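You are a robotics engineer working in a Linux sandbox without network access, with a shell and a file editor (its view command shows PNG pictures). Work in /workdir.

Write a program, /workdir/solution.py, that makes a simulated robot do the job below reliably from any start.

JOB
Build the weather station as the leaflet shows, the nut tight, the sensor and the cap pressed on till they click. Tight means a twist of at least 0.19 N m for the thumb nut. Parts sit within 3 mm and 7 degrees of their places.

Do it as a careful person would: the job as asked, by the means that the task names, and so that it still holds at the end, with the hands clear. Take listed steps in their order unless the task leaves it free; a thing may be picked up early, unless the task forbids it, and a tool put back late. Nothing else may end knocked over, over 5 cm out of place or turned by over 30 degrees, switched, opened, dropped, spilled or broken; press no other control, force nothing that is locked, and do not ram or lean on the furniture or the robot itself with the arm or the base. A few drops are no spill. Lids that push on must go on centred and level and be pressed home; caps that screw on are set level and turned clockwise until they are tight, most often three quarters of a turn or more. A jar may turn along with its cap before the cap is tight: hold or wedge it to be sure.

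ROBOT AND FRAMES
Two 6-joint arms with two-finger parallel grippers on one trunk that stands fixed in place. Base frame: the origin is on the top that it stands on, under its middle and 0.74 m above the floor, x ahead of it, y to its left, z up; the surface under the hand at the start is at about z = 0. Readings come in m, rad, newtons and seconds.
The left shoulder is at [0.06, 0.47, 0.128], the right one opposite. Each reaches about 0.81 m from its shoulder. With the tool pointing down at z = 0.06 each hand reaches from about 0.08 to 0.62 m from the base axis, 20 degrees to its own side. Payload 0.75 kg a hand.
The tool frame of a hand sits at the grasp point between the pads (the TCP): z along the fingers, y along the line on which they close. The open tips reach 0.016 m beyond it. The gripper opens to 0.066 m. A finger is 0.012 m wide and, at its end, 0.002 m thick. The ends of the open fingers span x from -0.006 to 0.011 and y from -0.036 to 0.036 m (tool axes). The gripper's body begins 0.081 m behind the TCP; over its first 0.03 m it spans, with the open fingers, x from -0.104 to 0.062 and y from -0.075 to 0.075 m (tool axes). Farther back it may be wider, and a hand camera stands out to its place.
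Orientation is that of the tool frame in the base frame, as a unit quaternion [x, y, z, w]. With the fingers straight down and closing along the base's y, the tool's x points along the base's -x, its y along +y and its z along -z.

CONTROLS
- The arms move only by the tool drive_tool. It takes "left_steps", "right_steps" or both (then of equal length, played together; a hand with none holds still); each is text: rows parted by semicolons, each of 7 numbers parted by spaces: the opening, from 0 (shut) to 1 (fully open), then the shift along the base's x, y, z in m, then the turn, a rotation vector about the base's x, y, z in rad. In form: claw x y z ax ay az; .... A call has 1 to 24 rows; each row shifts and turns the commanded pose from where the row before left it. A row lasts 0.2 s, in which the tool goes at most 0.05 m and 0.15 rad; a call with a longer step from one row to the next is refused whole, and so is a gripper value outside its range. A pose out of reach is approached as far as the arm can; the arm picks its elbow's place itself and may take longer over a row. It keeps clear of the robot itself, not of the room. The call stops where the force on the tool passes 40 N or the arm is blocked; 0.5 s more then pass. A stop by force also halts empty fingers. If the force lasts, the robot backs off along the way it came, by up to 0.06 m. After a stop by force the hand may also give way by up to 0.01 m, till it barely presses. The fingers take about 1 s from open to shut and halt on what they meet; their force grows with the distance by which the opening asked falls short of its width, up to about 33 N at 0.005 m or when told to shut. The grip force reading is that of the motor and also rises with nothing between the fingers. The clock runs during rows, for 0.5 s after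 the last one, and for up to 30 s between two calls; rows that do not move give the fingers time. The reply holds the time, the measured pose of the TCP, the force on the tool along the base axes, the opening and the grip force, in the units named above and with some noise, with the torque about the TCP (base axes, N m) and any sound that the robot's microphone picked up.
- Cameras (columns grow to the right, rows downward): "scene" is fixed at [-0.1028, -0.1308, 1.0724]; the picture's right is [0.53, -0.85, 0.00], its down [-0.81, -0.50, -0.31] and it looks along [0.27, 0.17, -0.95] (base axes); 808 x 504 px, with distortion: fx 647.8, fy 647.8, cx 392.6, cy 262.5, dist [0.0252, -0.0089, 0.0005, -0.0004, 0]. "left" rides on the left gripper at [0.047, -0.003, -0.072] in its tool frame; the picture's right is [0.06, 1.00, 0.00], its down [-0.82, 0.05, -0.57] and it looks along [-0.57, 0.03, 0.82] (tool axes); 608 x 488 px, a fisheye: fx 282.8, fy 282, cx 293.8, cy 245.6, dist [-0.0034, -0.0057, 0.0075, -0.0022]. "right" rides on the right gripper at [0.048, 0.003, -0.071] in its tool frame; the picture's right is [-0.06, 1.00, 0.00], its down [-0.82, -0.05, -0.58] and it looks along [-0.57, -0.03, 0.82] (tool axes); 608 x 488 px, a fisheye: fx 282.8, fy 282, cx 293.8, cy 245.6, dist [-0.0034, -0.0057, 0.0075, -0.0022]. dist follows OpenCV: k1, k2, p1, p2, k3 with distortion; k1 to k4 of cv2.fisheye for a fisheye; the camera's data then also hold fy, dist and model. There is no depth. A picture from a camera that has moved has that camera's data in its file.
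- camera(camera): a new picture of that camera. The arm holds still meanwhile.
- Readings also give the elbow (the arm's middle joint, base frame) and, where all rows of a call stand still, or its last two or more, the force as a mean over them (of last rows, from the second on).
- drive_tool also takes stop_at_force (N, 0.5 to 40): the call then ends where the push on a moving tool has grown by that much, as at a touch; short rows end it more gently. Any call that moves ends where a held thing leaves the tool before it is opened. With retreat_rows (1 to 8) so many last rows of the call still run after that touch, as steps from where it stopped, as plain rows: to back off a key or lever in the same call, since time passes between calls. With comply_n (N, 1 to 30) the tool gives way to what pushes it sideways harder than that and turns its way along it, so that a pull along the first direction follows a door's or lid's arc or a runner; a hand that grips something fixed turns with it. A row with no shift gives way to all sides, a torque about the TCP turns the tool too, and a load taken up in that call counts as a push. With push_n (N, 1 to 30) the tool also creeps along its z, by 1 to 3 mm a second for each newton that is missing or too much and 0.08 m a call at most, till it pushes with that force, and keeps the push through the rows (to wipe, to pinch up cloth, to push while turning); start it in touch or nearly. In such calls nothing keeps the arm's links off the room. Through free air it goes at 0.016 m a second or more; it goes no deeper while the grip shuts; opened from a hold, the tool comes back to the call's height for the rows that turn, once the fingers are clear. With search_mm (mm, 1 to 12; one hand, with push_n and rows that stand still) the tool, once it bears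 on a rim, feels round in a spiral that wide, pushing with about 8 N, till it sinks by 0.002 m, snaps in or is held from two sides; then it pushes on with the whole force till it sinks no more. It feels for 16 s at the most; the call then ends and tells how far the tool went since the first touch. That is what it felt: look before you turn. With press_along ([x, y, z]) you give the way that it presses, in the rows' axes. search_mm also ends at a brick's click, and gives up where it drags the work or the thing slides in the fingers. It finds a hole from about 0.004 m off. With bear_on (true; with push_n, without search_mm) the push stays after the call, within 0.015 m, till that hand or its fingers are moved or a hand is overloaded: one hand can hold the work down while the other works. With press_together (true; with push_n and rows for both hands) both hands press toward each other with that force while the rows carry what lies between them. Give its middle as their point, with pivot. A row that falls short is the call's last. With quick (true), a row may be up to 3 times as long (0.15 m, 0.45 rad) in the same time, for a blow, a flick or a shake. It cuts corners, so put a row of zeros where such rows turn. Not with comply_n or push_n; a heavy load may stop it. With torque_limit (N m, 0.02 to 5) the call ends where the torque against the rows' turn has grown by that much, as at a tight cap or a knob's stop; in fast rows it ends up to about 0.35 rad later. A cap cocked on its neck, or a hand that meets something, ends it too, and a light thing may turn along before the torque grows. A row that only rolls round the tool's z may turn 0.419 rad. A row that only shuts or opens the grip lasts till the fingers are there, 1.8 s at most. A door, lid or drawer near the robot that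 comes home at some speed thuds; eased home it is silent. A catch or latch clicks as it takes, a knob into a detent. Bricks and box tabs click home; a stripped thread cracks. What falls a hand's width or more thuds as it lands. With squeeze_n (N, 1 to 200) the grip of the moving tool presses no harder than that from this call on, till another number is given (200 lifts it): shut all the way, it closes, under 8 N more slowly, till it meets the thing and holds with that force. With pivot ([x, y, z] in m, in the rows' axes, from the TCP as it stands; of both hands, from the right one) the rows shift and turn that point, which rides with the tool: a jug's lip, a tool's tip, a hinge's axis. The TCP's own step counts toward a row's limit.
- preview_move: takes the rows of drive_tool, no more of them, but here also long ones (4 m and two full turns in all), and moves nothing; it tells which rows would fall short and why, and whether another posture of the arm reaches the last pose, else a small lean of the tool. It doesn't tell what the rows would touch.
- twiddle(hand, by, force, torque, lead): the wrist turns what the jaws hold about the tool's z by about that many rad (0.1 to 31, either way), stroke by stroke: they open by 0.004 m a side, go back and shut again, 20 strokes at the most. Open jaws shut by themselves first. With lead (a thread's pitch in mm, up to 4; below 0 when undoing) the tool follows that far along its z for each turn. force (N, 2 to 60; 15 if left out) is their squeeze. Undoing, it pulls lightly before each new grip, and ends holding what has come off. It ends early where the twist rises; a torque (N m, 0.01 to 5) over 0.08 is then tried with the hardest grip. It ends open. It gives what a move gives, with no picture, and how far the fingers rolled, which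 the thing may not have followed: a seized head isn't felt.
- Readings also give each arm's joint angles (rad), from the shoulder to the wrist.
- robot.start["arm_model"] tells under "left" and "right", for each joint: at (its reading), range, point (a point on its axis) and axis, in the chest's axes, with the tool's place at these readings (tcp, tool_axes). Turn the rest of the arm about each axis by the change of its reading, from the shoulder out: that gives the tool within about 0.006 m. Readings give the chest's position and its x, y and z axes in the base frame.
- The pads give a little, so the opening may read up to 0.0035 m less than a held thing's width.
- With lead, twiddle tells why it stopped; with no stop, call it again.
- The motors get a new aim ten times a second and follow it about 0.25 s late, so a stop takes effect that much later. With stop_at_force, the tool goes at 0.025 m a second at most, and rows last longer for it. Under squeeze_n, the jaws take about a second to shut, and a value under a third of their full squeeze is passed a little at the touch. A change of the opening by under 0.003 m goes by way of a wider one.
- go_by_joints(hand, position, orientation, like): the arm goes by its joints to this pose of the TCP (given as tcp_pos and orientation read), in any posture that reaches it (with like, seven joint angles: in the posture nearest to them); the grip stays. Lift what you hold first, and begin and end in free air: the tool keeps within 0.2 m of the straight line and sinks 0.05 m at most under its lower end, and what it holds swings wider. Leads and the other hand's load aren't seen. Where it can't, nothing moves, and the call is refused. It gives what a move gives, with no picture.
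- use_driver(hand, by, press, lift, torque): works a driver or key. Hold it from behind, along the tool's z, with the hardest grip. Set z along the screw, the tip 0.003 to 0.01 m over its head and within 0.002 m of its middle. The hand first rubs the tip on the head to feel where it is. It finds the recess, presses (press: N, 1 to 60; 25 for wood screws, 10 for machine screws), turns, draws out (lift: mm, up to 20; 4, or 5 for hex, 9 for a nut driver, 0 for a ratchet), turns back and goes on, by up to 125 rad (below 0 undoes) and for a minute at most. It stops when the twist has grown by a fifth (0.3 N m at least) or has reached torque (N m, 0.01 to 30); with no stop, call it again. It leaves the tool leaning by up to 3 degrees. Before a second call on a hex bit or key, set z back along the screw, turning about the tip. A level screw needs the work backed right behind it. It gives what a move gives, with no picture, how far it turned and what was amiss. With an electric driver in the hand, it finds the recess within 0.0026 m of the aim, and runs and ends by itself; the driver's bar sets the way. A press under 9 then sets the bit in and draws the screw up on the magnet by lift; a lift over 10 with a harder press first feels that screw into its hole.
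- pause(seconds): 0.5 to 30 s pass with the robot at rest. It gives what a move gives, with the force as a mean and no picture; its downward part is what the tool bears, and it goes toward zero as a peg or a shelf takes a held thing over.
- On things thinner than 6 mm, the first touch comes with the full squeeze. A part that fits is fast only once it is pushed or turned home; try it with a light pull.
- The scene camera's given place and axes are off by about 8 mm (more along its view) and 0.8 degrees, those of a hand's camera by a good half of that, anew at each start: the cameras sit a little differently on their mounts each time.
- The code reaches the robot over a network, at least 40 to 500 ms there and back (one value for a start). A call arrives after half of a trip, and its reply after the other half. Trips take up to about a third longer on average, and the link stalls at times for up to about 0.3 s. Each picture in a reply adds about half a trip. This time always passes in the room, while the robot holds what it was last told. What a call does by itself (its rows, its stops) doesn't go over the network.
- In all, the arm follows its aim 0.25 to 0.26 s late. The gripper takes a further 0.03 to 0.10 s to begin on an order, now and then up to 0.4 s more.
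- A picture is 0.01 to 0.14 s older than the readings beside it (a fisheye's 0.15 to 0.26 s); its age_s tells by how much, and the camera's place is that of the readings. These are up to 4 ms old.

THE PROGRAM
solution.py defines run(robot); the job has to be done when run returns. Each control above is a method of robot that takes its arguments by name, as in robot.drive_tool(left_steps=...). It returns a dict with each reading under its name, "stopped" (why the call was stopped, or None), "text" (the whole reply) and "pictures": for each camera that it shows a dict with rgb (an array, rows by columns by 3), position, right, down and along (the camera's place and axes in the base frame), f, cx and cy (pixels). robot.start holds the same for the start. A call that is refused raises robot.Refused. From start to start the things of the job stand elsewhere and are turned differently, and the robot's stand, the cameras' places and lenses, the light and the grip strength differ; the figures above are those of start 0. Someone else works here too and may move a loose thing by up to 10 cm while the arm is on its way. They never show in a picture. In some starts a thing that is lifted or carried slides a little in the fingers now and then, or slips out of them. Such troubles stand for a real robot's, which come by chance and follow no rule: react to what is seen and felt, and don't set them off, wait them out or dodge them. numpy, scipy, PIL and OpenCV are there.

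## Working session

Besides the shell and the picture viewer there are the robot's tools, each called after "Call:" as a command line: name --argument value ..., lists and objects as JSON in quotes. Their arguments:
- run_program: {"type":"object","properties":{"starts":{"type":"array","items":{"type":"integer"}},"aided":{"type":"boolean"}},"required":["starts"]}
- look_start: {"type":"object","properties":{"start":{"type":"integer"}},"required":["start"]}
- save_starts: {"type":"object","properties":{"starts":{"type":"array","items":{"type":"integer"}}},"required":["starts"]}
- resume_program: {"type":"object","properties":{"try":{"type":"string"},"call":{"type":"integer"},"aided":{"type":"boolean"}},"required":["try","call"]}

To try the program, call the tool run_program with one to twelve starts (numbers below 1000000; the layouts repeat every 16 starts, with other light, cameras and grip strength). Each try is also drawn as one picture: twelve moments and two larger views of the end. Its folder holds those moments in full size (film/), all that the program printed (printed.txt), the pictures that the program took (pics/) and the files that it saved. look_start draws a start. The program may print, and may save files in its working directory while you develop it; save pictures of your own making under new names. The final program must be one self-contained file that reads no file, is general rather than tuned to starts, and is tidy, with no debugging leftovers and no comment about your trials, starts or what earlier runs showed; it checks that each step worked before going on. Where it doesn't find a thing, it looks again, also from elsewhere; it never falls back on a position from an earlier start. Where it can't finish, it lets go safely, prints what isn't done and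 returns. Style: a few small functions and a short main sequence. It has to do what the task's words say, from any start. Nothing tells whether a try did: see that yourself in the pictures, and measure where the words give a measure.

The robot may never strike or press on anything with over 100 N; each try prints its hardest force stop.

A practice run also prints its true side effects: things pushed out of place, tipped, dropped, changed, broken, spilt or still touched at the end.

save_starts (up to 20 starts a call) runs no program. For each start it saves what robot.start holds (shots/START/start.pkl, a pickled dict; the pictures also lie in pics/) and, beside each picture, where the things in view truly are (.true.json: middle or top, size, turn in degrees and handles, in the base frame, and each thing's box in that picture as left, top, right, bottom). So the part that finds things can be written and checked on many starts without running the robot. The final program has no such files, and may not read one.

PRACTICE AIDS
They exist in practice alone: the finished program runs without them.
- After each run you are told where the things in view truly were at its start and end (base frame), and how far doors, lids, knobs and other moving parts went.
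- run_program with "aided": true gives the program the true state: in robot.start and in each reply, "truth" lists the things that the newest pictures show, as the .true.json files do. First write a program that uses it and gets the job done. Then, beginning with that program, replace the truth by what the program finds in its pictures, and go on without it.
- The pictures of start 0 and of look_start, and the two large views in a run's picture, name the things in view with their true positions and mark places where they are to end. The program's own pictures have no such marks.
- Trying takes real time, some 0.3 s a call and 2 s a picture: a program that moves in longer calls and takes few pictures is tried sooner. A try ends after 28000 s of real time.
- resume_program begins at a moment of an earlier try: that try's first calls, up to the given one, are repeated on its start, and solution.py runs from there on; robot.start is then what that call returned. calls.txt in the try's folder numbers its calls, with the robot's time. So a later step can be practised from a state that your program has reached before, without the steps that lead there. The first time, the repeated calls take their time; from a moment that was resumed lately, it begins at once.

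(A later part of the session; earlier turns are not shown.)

View /workdir/shots/0/pics/000_scene.png

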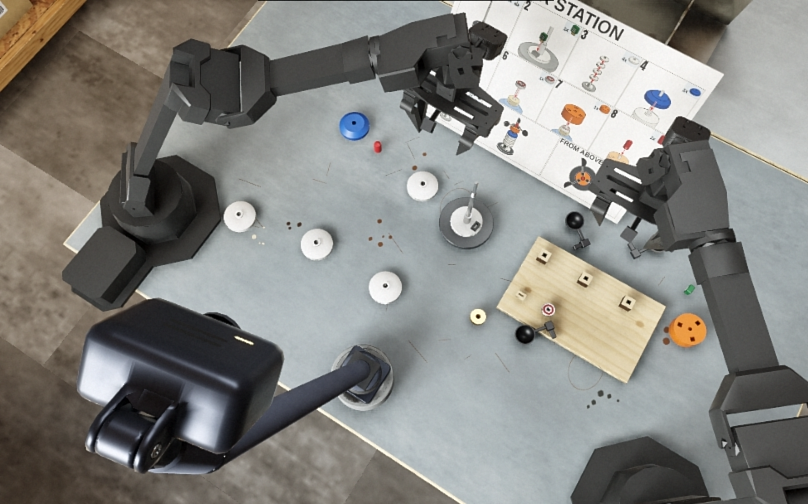

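```bash
cd /workdir; mkdir -p v; python3 -c "
import json
for s in range(16):
    T={}
    L=[]
    for c in ['scene','left','right']:
        for t in json.load(open(f'shots/{s}/pics/000_{c}.true.json'))['things']:
            k=(t['name'],tuple(t['centre']))
            if k not in T: T[k]=t
    print('---',s)
    for k,t in T.items(): print('  ',t['name'],t['centre'],t['size'],t['yaw'],t['tilt'],t['foot_top_z'],{a:b for a,b in t.items() if a not in ('name','centre','size','yaw','tilt','foot_top_z','box')} or '')
"
python3 -c "
from PIL import Image
for g in range(4):
    W=Image.new('RGB',(1616,1008))
    for i in range(4):
        W.paste(Image.open(f'shots/{g*4+i}/pics/000_scene.png'),((i%2)*808,(i//2)*504))
    W.save(f'v/sc{g}.png')
import cv2,scipy,numpy; print(cv2.__version__,scipy.__version__,numpy.__version__)
"; python3 -c "import torch" ; python3 -c "import sklearn"; python3 -c "import matplotlib"; python3 -c "import mujoco"; which gcc g++ cc
```

```text
--- 0
   mast foot [0.326, -0.005, 0.086] [0.096, 0.096, 0.172] -7.0 0 [0.0, 0.172] 
   louvre dish [0.151, 0.053, 0.008] [0.056, 0.056, 0.016] -88.0 0 [0.0, 0.016] 
   louvre dish [0.347, 0.098, 0.008] [0.056, 0.056, 0.016] -177.0 0 [0.0, 0.016] 
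   louvre dish [0.126, 0.343, 0.008] [0.056, 0.056, 0.016] 65.0 0 [0.0, 0.016] 
   louvre dish [0.154, 0.197, 0.008] [0.056, 0.056, 0.016] -105.0 0 [0.0, 0.016] 
   roof dish [0.386, 0.27, 0.008] [0.056, 0.056, 0.016] 175.0 0 [0.0, 0.016] 
   ball bearing [0.257, -0.2, 0.021] [0.022, 0.022, 0.007] -90.0 0 [0.017, 0.024] 
   rotor hub [0.351, -0.411, 0.011] [0.052, 0.052, 0.021] -23.0 0 [0.0, 0.021] 
   wind cup [0.415, -0.176, 0.008] [0.066, 0.02, 0.038] 55.0 90 [-0.008, 0.024] 
   wind cup [0.454, -0.296, 0.008] [0.066, 0.02, 0.038] -35.0 90 [-0.008, 0.024] 
   wind cup [0.213, -0.2, 0.011] [0.066, 0.02, 0.038] 141.0 90 [-0.001, 0.024] 
   humidity sensor [0.416, -0.385, 0.01] [0.014, 0.009, 0.02] -9.0 0 [0.0, 0.02] 
   thumb nut [0.188, -0.107, 0.007] [0.026, 0.026, 0.014] -167.0 0 [0.0, 0.014] 
   mast cap [0.37, 0.207, 0.012] [0.014, 0.014, 0.024] 0.0 0 [0.0, 0.024] 
   parts board [0.295, -0.245, 0.014] [0.24, 0.15, 0.027] -90.0 0 [0.0, 0.027] 
   leaflet [0.567, -0.024, 0.133] [0.42, 0.193, 0.265] -92.0 0 [0.0, 0.265] 
--- 1
   mast foot [0.308, 0.021, 0.086] [0.096, 0.096, 0.172] -87.0 0 [0.0, 0.172] 
   louvre dish [0.07, 0.132, 0.008] [0.056, 0.056, 0.016] -28.0 0 [0.0, 0.016] 
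   louvre dish [0.329, 0.132, 0.008] [0.056, 0.056, 0.016] 164.0 0 [0.0, 0.016] 
   louvre dish [0.364, 0.256, 0.008] [0.056, 0.056, 0.016] -5.0 0 [0.0, 0.016] 
   louvre dish [0.183, 0.271, 0.008] [0.056, 0.056, 0.016] 106.0 0 [0.0, 0.016] 
   roof dish [0.338, 0.394, 0.008] [0.056, 0.056, 0.016] 155.0 0 [0.0, 0.016] 
   ball bearing [0.264, -0.151, 0.021] [0.022, 0.022, 0.007] -90.0 0 [0.017, 0.024] 
   rotor hub [0.207, -0.259, 0.017] [0.052, 0.052, 0.021] -142.0 15 [-0.003, 0.036] 
   wind cup [0.481, -0.195, 0.008] [0.066, 0.02, 0.038] 58.0 90 [-0.008, 0.024] 
   wind cup [0.192, 0.035, 0.008] [0.066, 0.02, 0.038] 29.0 90 [-0.008, 0.024] 
   wind cup [0.12, -0.097, 0.008] [0.066, 0.02, 0.038] 102.0 90 [-0.008, 0.024] 
   humidity sensor [0.395, -0.05, 0.01] [0.014, 0.009, 0.02] 14.0 0 [0.0, 0.02] 
   thumb nut [0.173, -0.085, 0.007] [0.026, 0.026, 0.014] 1.0 0 [0.0, 0.014] 
   mast cap [0.226, 0.169, 0.012] [0.014, 0.014, 0.024] -102.0 0 [0.0, 0.024] 
   parts board [0.302, -0.196, 0.014] [0.24, 0.15, 0.027] -90.0 0 [0.0, 0.027] 
   leaflet [0.546, 0.119, 0.133] [0.42, 0.193, 0.265] -85.0 0 [0.0, 0.265] 
--- 2
   mast foot [0.25, 0.007, 0.086] [0.096, 0.096, 0.172] -8.0 0 [0.0, 0.172] 
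   louvre dish [0.145, 0.216, 0.008] [0.056, 0.056, 0.016] 19.0 0 [0.0, 0.016] 
   louvre dish [0.377, -0.019, 0.008] [0.056, 0.056, 0.016] 172.0 0 [0.0, 0.016] 
   louvre dish [0.184, 0.345, 0.008] [0.056, 0.056, 0.016] -68.0 0 [0.0, 0.016] 
   louvre dish [0.33, 0.187, 0.008] [0.056, 0.056, 0.016] -26.0 0 [0.0, 0.016] 
   roof dish [0.135, -0.01, 0.008] [0.056, 0.056, 0.016] 39.0 0 [0.0, 0.016] 
   ball bearing [0.257, -0.2, 0.021] [0.022, 0.022, 0.007] -90.0 0 [0.017, 0.024] 
   rotor hub [0.428, -0.337, 0.011] [0.052, 0.052, 0.021] -165.0 0 [0.0, 0.021] 
   wind cup [0.115, -0.109, 0.008] [0.066, 0.02, 0.038] 118.0 90 [-0.008, 0.024] 
   wind cup [0.342, -0.187, 0.018] [0.066, 0.02, 0.038] 169.0 92 [0.001, 0.036] 
   wind cup [0.383, -0.132, 0.008] [0.066, 0.02, 0.038] -48.0 90 [-0.008, 0.024] 
   humidity sensor [0.39, -0.266, 0.01] [0.014, 0.009, 0.02] 5.0 0 [0.0, 0.02] 
   thumb nut [0.178, -0.249, 0.007] [0.026, 0.026, 0.014] -165.0 0 [0.0, 0.014] 
   mast cap [0.367, -0.076, 0.012] [0.014, 0.014, 0.024] 71.0 0 [0.0, 0.024] 
   leaflet [0.574, -0.056, 0.133] [0.42, 0.193, 0.265] -91.0 0 [0.0, 0.265] 
   parts board [0.295, -0.245, 0.014] [0.24, 0.15, 0.027] -90.0 0 [0.0, 0.027] 
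--- 3
   mast foot [0.127, -0.011, 0.086] [0.096, 0.096, 0.172] 92.0 0 [0.0, 0.172] 
   louvre dish [0.263, 0.012, 0.008] [0.056, 0.056, 0.016] -95.0 0 [0.0, 0.016] 
   louvre dish [-0.003, 0.167, 0.008] [0.056, 0.056, 0.016] -122.0 0 [0.0, 0.016] 
   louvre dish [0.069, 0.285, 0.008] [0.056, 0.056, 0.016] 107.0 0 [0.0, 0.016] 
   louvre dish [0.171, 0.247, 0.008] [0.056, 0.056, 0.016] 75.0 0 [0.0, 0.016] 
   roof dish [0.278, 0.332, 0.008] [0.056, 0.056, 0.016] -17.0 0 [0.0, 0.016] 
   ball bearing [0.107, -0.2, 0.021] [0.022, 0.022, 0.007] -90.0 0 [0.017, 0.024] 
   rotor hub [0.151, -0.27, 0.022] [0.052, 0.052, 0.021] -169.0 0 [0.011, 0.032] 
   wind cup [-0.084, -0.245, 0.008] [0.066, 0.02, 0.038] -152.0 90 [-0.008, 0.024] 
   wind cup [0.309, -0.292, 0.008] [0.066, 0.02, 0.038] -83.0 90 [-0.008, 0.024] 
   wind cup [0.275, -0.212, 0.008] [0.066, 0.02, 0.038] 17.0 90 [-0.008, 0.024] 
   humidity sensor [0.232, 0.065, 0.01] [0.014, 0.009, 0.02] -35.0 0 [0.0, 0.02] 
   thumb nut [0.238, -0.104, 0.007] [0.026, 0.026, 0.014] 120.0 0 [0.0, 0.014] 
   mast cap [0.301, -0.408, 0.012] [0.014, 0.014, 0.024] 121.0 0 [0.0, 0.024] 
   leaflet [0.432, 0.043, 0.133] [0.42, 0.193, 0.265] -96.0 0 [0.0, 0.265] 
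   parts board [0.145, -0.245, 0.014] [0.24, 0.15, 0.027] -90.0 0 [0.0, 0.027] 
--- 4
   mast foot [0.245, 0.019, 0.086] [0.096, 0.096, 0.172] -118.0 0 [0.0, 0.172] 
   louvre dish [0.374, 0.327, 0.008] [0.056, 0.056, 0.016] 106.0 0 [0.0, 0.016] 
   louvre dish [0.278, 0.279, 0.008] [0.056, 0.056, 0.016] 22.0 0 [0.0, 0.016] 
   louvre dish [0.077, 0.135, 0.008] [0.056, 0.056, 0.016] 167.0 0 [0.0, 0.016] 
   louvre dish [0.159, 0.225, 0.008] [0.056, 0.056, 0.016] 159.0 0 [0.0, 0.016] 
   roof dish [0.323, 0.451, 0.008] [0.056, 0.056, 0.016] -153.0 0 [0.0, 0.016] 
   ball bearing [0.207, -0.15, 0.021] [0.022, 0.022, 0.007] -90.0 0 [0.017, 0.024] 
   rotor hub [0.155, -0.272, 0.017] [0.052, 0.052, 0.021] 112.0 16 [-0.002, 0.037] 
   wind cup [0.375, -0.134, 0.008] [0.066, 0.02, 0.038] -103.0 90 [-0.008, 0.024] 
   wind cup [0.384, 0.075, 0.008] [0.066, 0.02, 0.038] -158.0 90 [-0.008, 0.024] 
   wind cup [0.068, -0.031, 0.008] [0.066, 0.02, 0.038] -142.0 90 [-0.008, 0.024] 
   humidity sensor [0.235, -0.215, 0.021] [0.014, 0.009, 0.02] -53.0 0 [0.011, 0.031] 
   thumb nut [0.371, -0.281, 0.007] [0.026, 0.026, 0.014] -21.0 0 [0.0, 0.014] 
   mast cap [0.217, 0.16, 0.012] [0.014, 0.014, 0.024] 118.0 0 [0.0, 0.024] 
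   leaflet [0.544, 0.029, 0.133] [0.42, 0.193, 0.265] -87.0 0 [0.0, 0.265] 
   parts board [0.245, -0.195, 0.014] [0.24, 0.15, 0.027] -90.0 0 [0.0, 0.027] 
--- 5
   mast foot [0.256, 0.125, 0.086] [0.096, 0.096, 0.172] -85.0 0 [0.0, 0.172] 
   louvre dish [0.27, 0.306, 0.008] [0.056, 0.056, 0.016] 115.0 0 [0.0, 0.016] 
   louvre dish [0.406, 0.034, 0.008] [0.056, 0.056, 0.016] 94.0 0 [0.0, 0.016] 
   louvre dish [0.35, 0.465, 0.008] [0.056, 0.056, 0.016] 24.0 0 [0.0, 0.016] 
   louvre dish [0.393, 0.269, 0.008] [0.056, 0.056, 0.016] -9.0 0 [0.0, 0.016] 
   roof dish [0.233, 0.441, 0.008] [0.056, 0.056, 0.016] -125.0 0 [0.0, 0.016] 
   ball bearing [0.257, -0.1, 0.021] [0.022, 0.022, 0.007] -90.0 0 [0.017, 0.024] 
   rotor hub [0.397, -0.246, 0.011] [0.052, 0.052, 0.021] -68.0 0 [0.0, 0.021] 
   wind cup [0.408, -0.078, 0.008] [0.066, 0.02, 0.038] -144.0 90 [-0.008, 0.024] 
   wind cup [0.088, 0.099, 0.008] [0.066, 0.02, 0.038] 107.0 90 [-0.008, 0.024] 
   wind cup [0.414, -0.373, 0.008] [0.066, 0.02, 0.038] 4.0 90 [-0.008, 0.024] 
   humidity sensor [0.35, 0.017, 0.01] [0.014, 0.009, 0.02] 79.0 0 [0.0, 0.02] 
   thumb nut [0.343, 0.089, 0.007] [0.026, 0.026, 0.014] 119.0 0 [0.0, 0.014] 
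   mast cap [0.075, -0.151, 0.012] [0.014, 0.014, 0.024] -20.0 0 [0.0, 0.024] 
   parts board [0.295, -0.145, 0.014] [0.24, 0.15, 0.027] -90.0 0 [0.0, 0.027] 
   leaflet [0.572, 0.13, 0.133] [0.42, 0.193, 0.265] -85.0 0 [0.0, 0.265] 
--- 6
   mast foot [0.24, 0.069, 0.086] [0.096, 0.096, 0.172] -102.0 0 [0.0, 0.172] 
   louvre dish [0.228, 0.299, 0.008] [0.056, 0.056, 0.016] 156.0 0 [0.0, 0.016] 
   louvre dish [0.281, 0.195, 0.008] [0.056, 0.056, 0.016] 110.0 0 [0.0, 0.016] 
   louvre dish [0.268, 0.418, 0.008] [0.056, 0.056, 0.016] -119.0 0 [0.0, 0.016] 
   louvre dish [0.427, 0.29, 0.008] [0.056, 0.056, 0.016] 87.0 0 [0.0, 0.016] 
   roof dish [0.125, 0.288, 0.008] [0.056, 0.056, 0.016] -151.0 0 [0.0, 0.016] 
   ball bearing [0.266, -0.085, 0.021] [0.022, 0.022, 0.007] -87.0 0 [0.017, 0.024] 
   rotor hub [0.224, -0.153, 0.019] [0.052, 0.052, 0.021] 179.0 20 [-0.001, 0.038] 
   wind cup [0.416, -0.059, 0.008] [0.066, 0.02, 0.038] 118.0 90 [-0.008, 0.024] 
   wind cup [0.236, -0.355, 0.008] [0.066, 0.02, 0.038] 65.0 90 [-0.008, 0.024] 
   wind cup [0.374, -0.372, 0.008] [0.066, 0.02, 0.038] -35.0 90 [-0.008, 0.024] 
   humidity sensor [0.296, -0.227, 0.021] [0.014, 0.009, 0.02] -63.0 0 [0.011, 0.031] 
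   thumb nut [0.166, -0.103, 0.007] [0.026, 0.026, 0.014] 49.0 0 [0.0, 0.014] 
   mast cap [0.364, 0.044, 0.012] [0.014, 0.014, 0.024] 17.0 0 [0.0, 0.024] 
   parts board [0.307, -0.128, 0.014] [0.24, 0.15, 0.027] -87.0 0 [0.0, 0.027] 
   leaflet [0.574, 0.0, 0.133] [0.42, 0.193, 0.265] -91.0 0 [0.0, 0.265] 
--- 7
   mast foot [0.157, 0.052, 0.086] [0.096, 0.096, 0.172] 113.0 0 [0.0, 0.172] 
   louvre dish [-0.013, 0.105, 0.008] [0.056, 0.056, 0.016] -114.0 0 [0.0, 0.016] 
   louvre dish [0.196, 0.173, 0.008] [0.056, 0.056, 0.016] 21.0 0 [0.0, 0.016] 
   louvre dish [0.009, 0.274, 0.008] [0.056, 0.056, 0.016] 121.0 0 [0.0, 0.016] 
   louvre dish [0.165, 0.281, 0.008] [0.056, 0.056, 0.016] 87.0 0 [0.0, 0.016] 
   roof dish [0.265, 0.364, 0.008] [0.056, 0.056, 0.016] 161.0 0 [0.0, 0.016] 
   ball bearing [0.137, -0.208, 0.021] [0.022, 0.022, 0.007] -91.0 0 [0.017, 0.024] 
   rotor hub [0.078, -0.318, 0.017] [0.052, 0.052, 0.021] 81.0 15 [-0.001, 0.034] 
   wind cup [0.206, -0.064, 0.008] [0.066, 0.02, 0.038] -146.0 90 [-0.008, 0.024] 
   wind cup [0.372, -0.28, 0.008] [0.066, 0.02, 0.038] -43.0 90 [-0.008, 0.024] 
   wind cup [0.328, -0.382, 0.008] [0.066, 0.02, 0.038] -14.0 90 [-0.008, 0.024] 
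   humidity sensor [0.073, -0.14, 0.01] [0.014, 0.009, 0.02] 48.0 0 [0.0, 0.02] 
   thumb nut [0.317, -0.094, 0.007] [0.026, 0.026, 0.014] 129.0 0 [0.0, 0.014] 
   mast cap [0.361, -0.186, 0.012] [0.014, 0.014, 0.024] 34.0 0 [0.0, 0.024] 
   leaflet [0.497, 0.026, 0.133] [0.42, 0.193, 0.265] -88.0 0 [0.0, 0.265] 
   parts board [0.174, -0.253, 0.014] [0.24, 0.15, 0.027] -91.0 0 [0.0, 0.027] 
--- 8
   mast foot [0.291, -0.004, 0.086] [0.096, 0.096, 0.172] 103.0 0 [0.0, 0.172] 
   louvre dish [0.228, 0.343, 0.008] [0.056, 0.056, 0.016] 38.0 0 [0.0, 0.016] 
   louvre dish [0.316, 0.346, 0.008] [0.056, 0.056, 0.016] 0.0 0 [0.0, 0.016] 
   louvre dish [0.367, 0.187, 0.008] [0.056, 0.056, 0.016] -149.0 0 [0.0, 0.016] 
   louvre dish [0.092, 0.194, 0.008] [0.056, 0.056, 0.016] 77.0 0 [0.0, 0.016] 
   roof dish [0.273, 0.114, 0.008] [0.056, 0.056, 0.016] 67.0 0 [0.0, 0.016] 
   ball bearing [0.257, -0.2, 0.021] [0.022, 0.022, 0.007] -90.0 0 [0.017, 0.024] 
   rotor hub [0.173, -0.153, 0.011] [0.052, 0.052, 0.021] 163.0 0 [0.0, 0.021] 
   wind cup [0.09, 0.096, 0.008] [0.066, 0.02, 0.038] 122.0 90 [-0.008, 0.024] 
   wind cup [0.246, -0.306, 0.018] [0.066, 0.02, 0.038] -7.0 91 [0.001, 0.036] 
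   wind cup [0.414, -0.219, 0.008] [0.066, 0.02, 0.038] 43.0 90 [-0.008, 0.024] 
   humidity sensor [0.371, -0.396, 0.01] [0.014, 0.009, 0.02] -71.0 0 [0.0, 0.02] 
   thumb nut [0.285, -0.334, 0.018] [0.026, 0.026, 0.014] -169.0 0 [0.011, 0.025] 
   mast cap [0.175, -0.422, 0.012] [0.014, 0.014, 0.024] -156.0 0 [0.0, 0.024] 
   leaflet [0.548, -0.102, 0.133] [0.42, 0.193, 0.265] -87.0 0 [0.0, 0.265] 
   parts board [0.295, -0.245, 0.014] [0.24, 0.15, 0.027] -90.0 0 [0.0, 0.027] 
--- 9
   mast foot [0.135, 0.003, 0.086] [0.096, 0.096, 0.172] 72.0 0 [0.0, 0.172] 
   louvre dish [0.104, 0.16, 0.008] [0.056, 0.056, 0.016] 21.0 0 [0.0, 0.016] 
   louvre dish [0.103, 0.352, 0.008] [0.056, 0.056, 0.016] -97.0 0 [0.0, 0.016] 
   louvre dish [0.26, 0.093, 0.008] [0.056, 0.056, 0.016] 172.0 0 [0.0, 0.016] 
   louvre dish [0.311, 0.301, 0.008] [0.056, 0.056, 0.016] -128.0 0 [0.0, 0.016] 
   roof dish [0.212, 0.198, 0.008] [0.056, 0.056, 0.016] -36.0 0 [0.0, 0.016] 
   ball bearing [0.207, -0.2, 0.021] [0.022, 0.022, 0.007] -90.0 0 [0.017, 0.024] 
   rotor hub [0.194, -0.279, 0.022] [0.052, 0.052, 0.021] -136.0 0 [0.011, 0.032] 
   wind cup [0.031, -0.216, 0.008] [0.066, 0.02, 0.038] -131.0 90 [-0.008, 0.024] 
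   wind cup [0.333, -0.166, 0.011] [0.066, 0.02, 0.038] 1.0 90 [-0.001, 0.024] 
   wind cup [0.322, -0.041, 0.008] [0.066, 0.02, 0.038] 53.0 90 [-0.008, 0.024] 
   humidity sensor [0.182, -0.395, 0.005] [0.014, 0.009, 0.02] 154.0 90 [0.0, 0.009] 
   thumb nut [0.162, -0.101, 0.007] [0.026, 0.026, 0.014] -104.0 0 [0.0, 0.014] 
   mast cap [0.444, -0.336, 0.012] [0.014, 0.014, 0.024] -39.0 0 [0.0, 0.024] 
   leaflet [0.519, 0.065, 0.133] [0.42, 0.193, 0.265] -94.0 0 [0.0, 0.265] 
   parts board [0.245, -0.245, 0.014] [0.24, 0.15, 0.027] -90.0 0 [0.0, 0.027] 
--- 10
   mast foot [0.223, 0.023, 0.086] [0.096, 0.096, 0.172] 63.0 0 [0.0, 0.172] 
   louvre dish [0.231, 0.142, 0.008] [0.056, 0.056, 0.016] -4.0 0 [0.0, 0.016] 
   louvre dish [0.34, 0.161, 0.008] [0.056, 0.056, 0.016] -133.0 0 [0.0, 0.016] 
   louvre dish [0.204, 0.33, 0.008] [0.056, 0.056, 0.016] -90.0 0 [0.0, 0.016] 
   louvre dish [0.366, 0.365, 0.008] [0.056, 0.056, 0.016] 9.0 0 [0.0, 0.016] 
   roof dish [0.279, 0.341, 0.008] [0.056, 0.056, 0.016] 80.0 0 [0.0, 0.016] 
   ball bearing [0.257, -0.15, 0.021] [0.022, 0.022, 0.007] -90.0 0 [0.017, 0.024] 
   rotor hub [0.411, -0.213, 0.011] [0.052, 0.052, 0.021] -150.0 0 [0.0, 0.021] 
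   wind cup [0.336, -0.385, 0.008] [0.066, 0.02, 0.038] -166.0 90 [-0.008, 0.024] 
   wind cup [0.442, -0.029, 0.008] [0.066, 0.02, 0.038] 100.0 90 [-0.008, 0.024] 
   wind cup [0.226, -0.326, 0.009] [0.066, 0.02, 0.038] -50.0 109 [-0.011, 0.03] 
   humidity sensor [0.369, -0.004, 0.01] [0.014, 0.009, 0.02] -72.0 0 [0.0, 0.02] 
   thumb nut [0.174, -0.192, 0.007] [0.026, 0.026, 0.014] 126.0 0 [0.0, 0.014] 
   mast cap [0.107, -0.145, 0.012] [0.014, 0.014, 0.024] 180.0 0 [0.0, 0.024] 
   parts board [0.295, -0.195, 0.014] [0.24, 0.15, 0.027] -90.0 0 [0.0, 0.027] 
   leaflet [0.588, -0.081, 0.133] [0.42, 0.193, 0.265] -89.0 0 [0.0, 0.265] 
--- 11
   mast foot [0.211, 0.034, 0.086] [0.096, 0.096, 0.172] -96.0 0 [0.0, 0.172] 
   louvre dish [0.146, 0.138, 0.008] [0.056, 0.056, 0.016] -77.0 0 [0.0, 0.016] 
   louvre dish [0.027, 0.325, 0.008] [0.056, 0.056, 0.016] 33.0 0 [0.0, 0.016] 
   louvre dish [0.024, 0.109, 0.008] [0.056, 0.056, 0.016] -80.0 0 [0.0, 0.016] 
   louvre dish [0.288, 0.271, 0.008] [0.056, 0.056, 0.016] -144.0 0 [0.0, 0.016] 
   roof dish [0.231, 0.436, 0.008] [0.056, 0.056, 0.016] -159.0 0 [0.0, 0.016] 
   ball bearing [0.207, -0.15, 0.021] [0.022, 0.022, 0.007] -90.0 0 [0.017, 0.024] 
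   rotor hub [0.317, -0.009, 0.011] [0.052, 0.052, 0.021] 49.0 0 [0.0, 0.021] 
   wind cup [0.243, 0.156, 0.008] [0.066, 0.02, 0.038] -151.0 90 [-0.008, 0.024] 
   wind cup [0.275, -0.221, 0.019] [0.066, 0.02, 0.038] 11.0 90 [0.003, 0.035] 
   wind cup [0.02, -0.216, 0.008] [0.066, 0.02, 0.038] -10.0 90 [-0.008, 0.024] 
   humidity sensor [0.135, 0.064, 0.01] [0.014, 0.009, 0.02] -130.0 0 [0.0, 0.02] 
   thumb nut [0.15, -0.113, 0.007] [0.026, 0.026, 0.014] -172.0 0 [0.0, 0.014] 
   mast cap [0.385, -0.34, 0.012] [0.014, 0.014, 0.024] -93.0 0 [0.0, 0.024] 
   leaflet [0.506, -0.013, 0.133] [0.42, 0.193, 0.265] -79.0 0 [0.0, 0.265] 
   parts board [0.245, -0.195, 0.014] [0.24, 0.15, 0.027] -90.0 0 [0.0, 0.027] 
--- 12
   mast foot [0.273, 0.107, 0.086] [0.096, 0.096, 0.172] -84.0 0 [0.0, 0.172] 
   louvre dish [0.391, 0.063, 0.008] [0.056, 0.056, 0.016] 27.0 0 [0.0, 0.016] 
   louvre dish [0.315, 0.277, 0.008] [0.056, 0.056, 0.016] 19.0 0 [0.0, 0.016] 
   louvre dish [0.132, 0.157, 0.008] [0.056, 0.056, 0.016] 71.0 0 [0.0, 0.016] 
   louvre dish [0.272, 0.415, 0.008] [0.056, 0.056, 0.016] -162.0 0 [0.0, 0.016] 
   roof dish [0.367, 0.393, 0.008] [0.056, 0.056, 0.016] -116.0 0 [0.0, 0.016] 
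   ball bearing [0.208, -0.079, 0.021] [0.022, 0.022, 0.007] -95.0 0 [0.017, 0.024] 
   rotor hub [0.152, -0.23, 0.019] [0.052, 0.052, 0.021] -146.0 21 [-0.003, 0.041] 
   wind cup [0.468, -0.18, 0.008] [0.066, 0.02, 0.038] -46.0 90 [-0.008, 0.024] 
   wind cup [0.169, -0.354, 0.008] [0.066, 0.02, 0.038] -97.0 90 [-0.008, 0.024] 
   wind cup [0.533, -0.076, 0.008] [0.066, 0.02, 0.038] 66.0 90 [-0.008, 0.024] 
   humidity sensor [0.311, -0.156, 0.021] [0.014, 0.009, 0.02] 111.0 0 [0.011, 0.031] 
   thumb nut [0.429, -0.078, 0.007] [0.026, 0.026, 0.014] 2.0 0 [0.0, 0.014] 
   mast cap [0.393, -0.019, 0.012] [0.014, 0.014, 0.024] -141.0 0 [0.0, 0.024] 
   leaflet [0.55, 0.19, 0.133] [0.42, 0.193, 0.265] -92.0 0 [0.0, 0.265] 
   parts board [0.241, -0.127, 0.014] [0.24, 0.15, 0.027] -95.0 0 [0.0, 0.027] 
--- 13
   mast foot [0.217, 0.11, 0.086] [0.096, 0.096, 0.172] 122.0 0 [0.0, 0.172] 
   louvre dish [0.442, 0.341, 0.008] [0.056, 0.056, 0.016] 81.0 0 [0.0, 0.016] 
   louvre dish [0.133, -0.025, 0.008] [0.056, 0.056, 0.016] -44.0 0 [0.0, 0.016] 
   louvre dish [0.39, 0.242, 0.008] [0.056, 0.056, 0.016] -168.0 0 [0.0, 0.016] 
   louvre dish [0.108, 0.274, 0.008] [0.056, 0.056, 0.016] 166.0 0 [0.0, 0.016] 
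   roof dish [0.266, 0.292, 0.008] [0.056, 0.056, 0.016] -50.0 0 [0.0, 0.016] 
   ball bearing [0.257, -0.1, 0.021] [0.022, 0.022, 0.007] -90.0 0 [0.017, 0.024] 
   rotor hub [0.305, -0.231, 0.022] [0.052, 0.052, 0.021] 2.0 0 [0.011, 0.032] 
   wind cup [0.193, -0.129, 0.008] [0.066, 0.02, 0.038] 64.0 90 [-0.008, 0.024] 
   wind cup [0.408, 0.118, 0.008] [0.066, 0.02, 0.038] -8.0 90 [-0.008, 0.024] 
   wind cup [0.308, -0.372, 0.008] [0.066, 0.02, 0.038] -146.0 90 [-0.008, 0.024] 
   humidity sensor [0.235, 0.005, 0.01] [0.014, 0.009, 0.02] -52.0 0 [0.0, 0.02] 
   thumb nut [0.395, -0.212, 0.007] [0.026, 0.026, 0.014] -116.0 0 [0.0, 0.014] 
   mast cap [0.318, 0.065, 0.012] [0.014, 0.014, 0.024] 146.0 0 [0.0, 0.024] 
   parts board [0.295, -0.145, 0.014] [0.24, 0.15, 0.027] -90.0 0 [0.0, 0.027] 
   leaflet [0.573, -0.014, 0.133] [0.42, 0.193, 0.265] -92.0 0 [0.0, 0.265] 
--- 14
   mast foot [0.306, 0.099, 0.086] [0.096, 0.096, 0.172] 105.0 0 [0.0, 0.172] 
   louvre dish [0.15, 0.147, 0.008] [0.056, 0.056, 0.016] -63.0 0 [0.0, 0.016] 
   louvre dish [0.34, 0.21, 0.008] [0.056, 0.056, 0.016] -99.0 0 [0.0, 0.016] 
   louvre dish [0.231, 0.309, 0.008] [0.056, 0.056, 0.016] -169.0 0 [0.0, 0.016] 
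   louvre dish [0.459, 0.34, 0.008] [0.056, 0.056, 0.016] -43.0 0 [0.0, 0.016] 
   roof dish [0.143, 0.323, 0.008] [0.056, 0.056, 0.016] 107.0 0 [0.0, 0.016] 
   ball bearing [0.257, -0.1, 0.021] [0.022, 0.022, 0.007] -90.0 0 [0.017, 0.024] 
   rotor hub [0.411, 0.038, 0.011] [0.052, 0.052, 0.021] 178.0 0 [0.0, 0.021] 
   wind cup [0.421, -0.159, 0.008] [0.066, 0.02, 0.038] -3.0 90 [-0.008, 0.024] 
   wind cup [0.129, -0.281, 0.008] [0.066, 0.02, 0.038] -81.0 90 [-0.008, 0.024] 
   wind cup [0.175, 0.052, 0.008] [0.066, 0.02, 0.038] 80.0 90 [-0.008, 0.024] 
   humidity sensor [0.2, -0.131, 0.01] [0.014, 0.009, 0.02] -89.0 0 [0.0, 0.02] 
   thumb nut [0.335, -0.028, 0.018] [0.026, 0.026, 0.014] 77.0 0 [0.011, 0.025] 
   mast cap [0.434, 0.166, 0.012] [0.014, 0.014, 0.024] -151.0 0 [0.0, 0.024] 
   parts board [0.295, -0.145, 0.014] [0.24, 0.15, 0.027] -90.0 0 [0.0, 0.027] 
   leaflet [0.57, 0.053, 0.133] [0.42, 0.193, 0.265] -87.0 0 [0.0, 0.265] 
--- 15
   mast foot [0.179, 0.04, 0.086] [0.096, 0.096, 0.172] 32.0 0 [0.0, 0.172] 
   louvre dish [0.307, 0.297, 0.008] [0.056, 0.056, 0.016] -129.0 0 [0.0, 0.016] 
   louvre dish [0.065, 0.209, 0.008] [0.056, 0.056, 0.016] -144.0 0 [0.0, 0.016] 
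   louvre dish [0.294, 0.141, 0.008] [0.056, 0.056, 0.016] 82.0 0 [0.0, 0.016] 
   louvre dish [0.299, -0.007, 0.008] [0.056, 0.056, 0.016] -28.0 0 [0.0, 0.016] 
   roof dish [0.067, 0.316, 0.008] [0.056, 0.056, 0.016] 65.0 0 [0.0, 0.016] 
   ball bearing [0.207, -0.15, 0.021] [0.022, 0.022, 0.007] -90.0 0 [0.017, 0.024] 
   rotor hub [0.157, -0.327, 0.017] [0.052, 0.052, 0.021] 55.0 15 [-0.001, 0.035] 
   wind cup [0.392, -0.177, 0.008] [0.066, 0.02, 0.038] 97.0 90 [-0.008, 0.024] 
   wind cup [0.029, -0.092, 0.008] [0.066, 0.02, 0.038] 137.0 90 [-0.008, 0.024] 
   wind cup [0.255, -0.199, 0.019] [0.066, 0.02, 0.038] 146.0 90 [0.003, 0.035] 
   humidity sensor [0.293, -0.156, 0.021] [0.014, 0.009, 0.02] 58.0 0 [0.011, 0.031] 
   thumb nut [0.33, -0.293, 0.01] [0.026, 0.026, 0.014] 165.0 25 [-0.003, 0.023] 
   mast cap [0.368, 0.174, 0.012] [0.014, 0.014, 0.024] -95.0 0 [0.0, 0.024] 
   leaflet [0.539, 0.077, 0.133] [0.42, 0.193, 0.265] -86.0 0 [0.0, 0.265] 
   parts board [0.245, -0.195, 0.014] [0.24, 0.15, 0.027] -90.0 0 [0.0, 0.027] 
4.12.0 1.16.1 2.3.5Traceback (most recent call last):
  File "<string>", line 1, in <module>
    import torch
ModuleNotFoundError: No module named 'torch'
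Traceback (most recent call last):
  File "<string>", line 1, in <module>
    import sklearn
ModuleNotFoundError: No module named 'sklearn'
Traceback (most recent call last):
  File "<string>", line 1, in <module>
    import matplotlib
ModuleNotFoundError: No module named 'matplotlib'
which: no gcc in (/usr/local/sbin:/usr/local/bin:/usr/sbin:/usr/bin:/sbin:/bin)
which: no g++ in (/usr/local/sbin:/usr/local/bin:/usr/sbin:/usr/bin:/sbin:/bin)
which: no cc in (/usr/local/sbin:/usr/local/bin:/usr/sbin:/usr/bin:/sbin:/bin)
```

View /workdir/v/sc0.png

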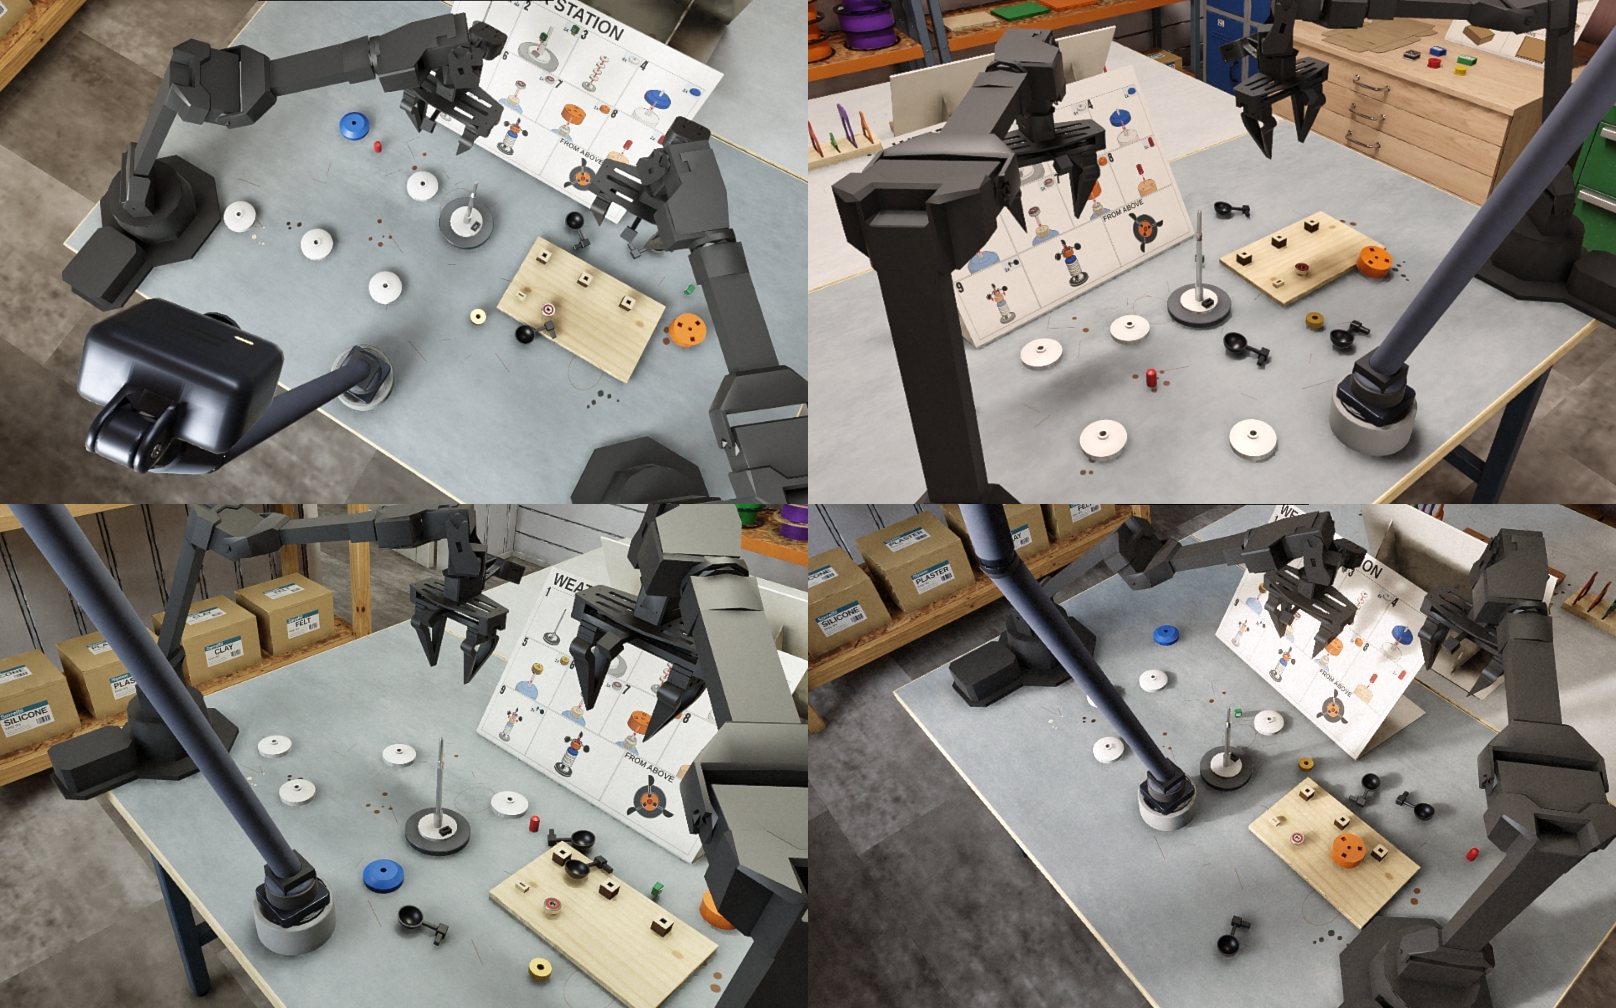

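View /workdir/v/sc1.png

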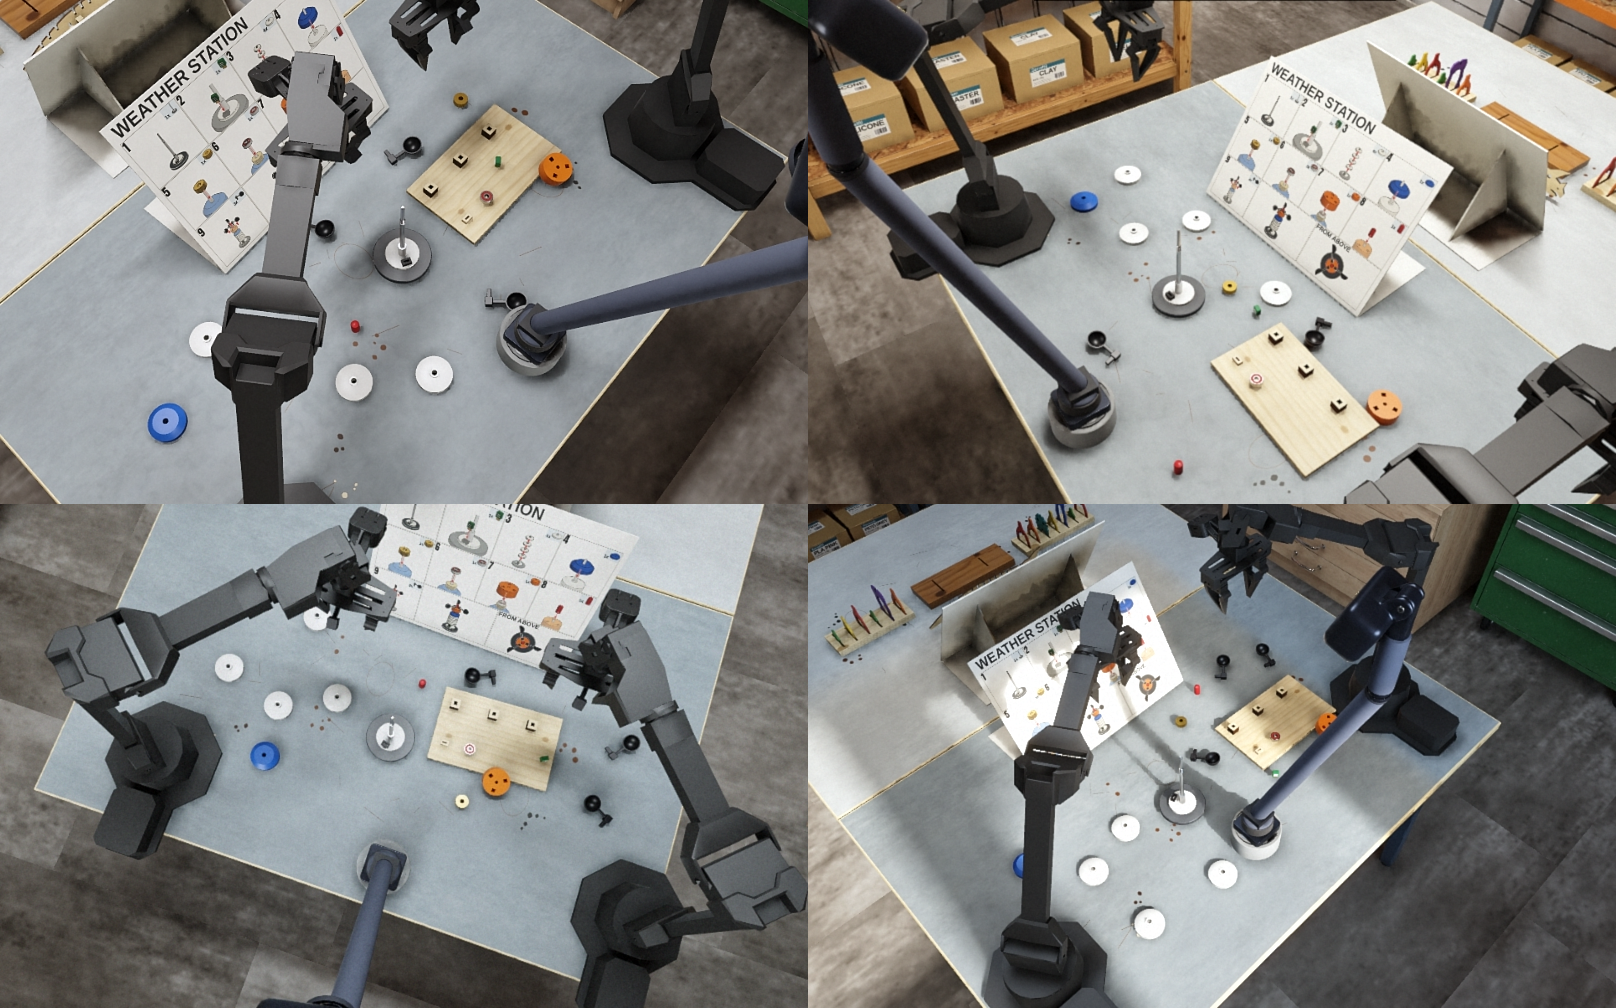

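```bash
cd /workdir; python3 -c "
import pickle,numpy as np
np.set_printoptions(precision=3,suppress=True)
for s in range(16):
    d=pickle.load(open(f'shots/{s}/start.pkl','rb'))
    p=d['pictures']
    print(s,p['scene']['position'],p['scene']['along'],p['scene']['f'],p['scene']['rgb'].shape,p['left']['f'],p['left']['rgb'].shape,p['left']['model'],d['left_tcp_pos'],d['right_tcp_pos'],d['chest position'])
"
```

```text
0 [-0.103 -0.131  1.072] [ 0.267  0.166 -0.949] 647.8 (504, 808, 3) 282.8 (488, 608, 3) fisheye [0.3459, 0.0642, 0.2178] [0.3509, -0.2256, 0.2203] [-0.0001, -0.0001, 0.1278]
1 [-0.324  0.543  0.664] [ 0.629 -0.517 -0.58 ] 697.4 (504, 808, 3) 282.8 (488, 608, 3) fisheye [0.3592, 0.2126, 0.2184] [0.3211, -0.1452, 0.2182] [-0.0, -0.0, 0.1281]
2 [-0.286 -0.533  0.7  ] [ 0.502  0.608 -0.615] 697.4 (504, 808, 3) 282.8 (488, 608, 3) fisheye [0.3419, 0.0843, 0.2182] [0.2696, -0.2296, 0.3224] [-0.0001, -0.0, 0.1279]
3 [-0.332 -0.454  0.893] [ 0.397  0.431 -0.81 ] 603.5 (504, 808, 3) 282.8 (488, 608, 3) fisheye [0.2886, -0.0038, 0.2173] [0.3374, -0.2465, 0.2778] [0.0001, 0.0001, 0.128]
4 [-0.072  0.379  1.039] [ 0.289 -0.314 -0.904] 697.4 (504, 808, 3) 282.8 (488, 608, 3) fisheye [0.347, 0.0623, 0.2169] [0.3681, -0.1962, 0.218] [0.0001, 0.0001, 0.1279]
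5 [-0.182 -0.547  0.943] [ 0.386  0.561 -0.732] 684.6 (504, 808, 3) 282.8 (488, 608, 3) fisheye [0.3152, 0.3678, 0.3302] [0.3957, -0.47, 0.204] [0.0, -0.0, 0.128]
6 [0.021 0.013 1.077] [ 0.147  0.052 -0.988] 545.3 (504, 808, 3) 282.8 (488, 608, 3) fisheye [0.3687, 0.1956, 0.2191] [0.3675, -0.1955, 0.2194] [-0.0001, -0.0001, 0.1281]
7 [-0.423  0.568  1.21 ] [ 0.409 -0.396 -0.822] 697.4 (504, 808, 3) 282.8 (488, 608, 3) fisheye [0.348, 0.057, 0.2178] [0.2813, -0.2147, 0.3192] [-0.0, 0.0, 0.1279]
8 [-0.137 -0.725  1.139] [ 0.326  0.531 -0.782] 697.4 (504, 808, 3) 282.8 (488, 608, 3) fisheye [0.2885, -0.0019, 0.2174] [0.2821, -0.3093, 0.3382] [0.0001, 0.0001, 0.1278]
9 [-0.405 -0.516  0.649] [ 0.637  0.489 -0.596] 697.4 (504, 808, 3) 282.8 (488, 608, 3) fisheye [0.3468, 0.0621, 0.2181] [0.2954, -0.1937, 0.2713] [-0.0001, 0.0, 0.1277]
10 [-0.454 -0.702  0.995] [ 0.497  0.55  -0.671] 697.4 (504, 808, 3) 282.8 (488, 608, 3) fisheye [0.3264, 0.1334, 0.2584] [0.3723, -0.1869, 0.2191] [0.0, -0.0001, 0.128]
11 [-0.272 -1.153  1.323] [ 0.229  0.663 -0.712] 697.4 (504, 808, 3) 282.8 (488, 608, 3) fisheye [0.2873, 0.0224, 0.2172] [0.3565, -0.2891, 0.2551] [0.0002, 0.0, 0.128]
12 [-0.292 -0.53   0.684] [ 0.48   0.601 -0.639] 589.8 (504, 808, 3) 282.8 (488, 608, 3) fisheye [0.3236, 0.1391, 0.2181] [0.3063, -0.1741, 0.2581] [-0.0, -0.0001, 0.1279]
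13 [-0.355 -0.598  0.633] [ 0.607  0.625 -0.491] 697.4 (504, 808, 3) 282.8 (488, 608, 3) fisheye [0.3497, 0.2287, 0.2473] [0.3415, -0.0872, 0.2182] [-0.0001, -0.0001, 0.128]
14 [-0.328 -0.549  0.698] [ 0.503  0.605 -0.617] 630.0 (504, 808, 3) 282.8 (488, 608, 3) fisheye [0.3028, 0.1827, 0.2837] [0.3319, -0.1193, 0.244] [0.0, 0.0001, 0.1279]
15 [-0.036 -0.545  0.874] [ 0.16   0.606 -0.779] 697.4 (504, 808, 3) 282.8 (488, 608, 3) fisheye [0.3506, 0.0358, 0.2179] [0.3428, -0.2375, 0.2196] [0.0, 0.0, 0.128]
```

```bash
cd /workdir; cat > solution.py <<'EOF'
import numpy as np, os, pickle, sys, time
from scipy.spatial.transform import Rotation as Rot
np.set_printoptions(precision=4,suppress=True,linewidth=200)
DOWN=Rot.from_quat([0,1,0,0])
def run(robot):
    print(os.getcwd(), os.listdir('.'))
    st={'r':robot.start}
    cmd={h:(np.array(robot.start[h+'_tcp_pos']),Rot.from_quat(robot.start[h+'_orientation'])) for h in ('left','right')}
    def go(h,p,R,g=1):
        p0,R0=cmd[h]; d=np.array(p)-p0; w=(R*R0.inv()).as_rotvec()
        n=int(max(1,np.ceil(max(np.linalg.norm(d)/0.04,np.linalg.norm(w)/0.12))))
        row=' '.join('%.5f'%v for v in [g,*(d/n),*(w/n)])
        t=time.time()
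        r=robot.drive_tool(**{h+'_steps':';'.join([row]*n)})
        cmd[h]=(np.array(p,float),R); st['r']=r
        print('go',h,np.array(p),'err',np.array(r[h+'_tcp_pos'])-p,np.degrees((Rot.from_quat(r[h+'_orientation'])*R.inv()).as_rotvec()),r['stopped'],r[h+'_wrist_force'],list(r['pictures']),r['time_s'],time.time()-t)
        return r
    R=Rot.from_euler('y',-28,degrees=True)*DOWN
    r=go('right',[0.3,-0.35,0.25],DOWN)
    print(r['text']); print([k for k in r])
    go('left',[0.36,0.1,0.28],R)
    for z,x in ((0.22,0.50),(0.14,0.465),(0.07,0.43)):
        for y in (0.12,0.03,-0.07,-0.16):
            h='left' if y>0 else 'right'
            if h=='left':
                go(h,[x,y+ (0.04 if z<0.2 and y<0.1 else 0),z],R); r=robot.camera(camera=h)
        go('left',[x,0.12,z],R)
    print(r['text']); print(r.get('truth'))
    go('left',[0.35,0.25,0.25],DOWN)
    go('right',[0.36,-0.2,0.28],R)
    for z,x in ((0.22,0.50),(0.14,0.465),(0.07,0.43)):
        for y in (-0.17,-0.10):
            go('right',[x,y,z],R); r=robot.camera(camera='right')
        go('right',[x,-0.17,z],R)
EOF
```

```text
(no output)
```

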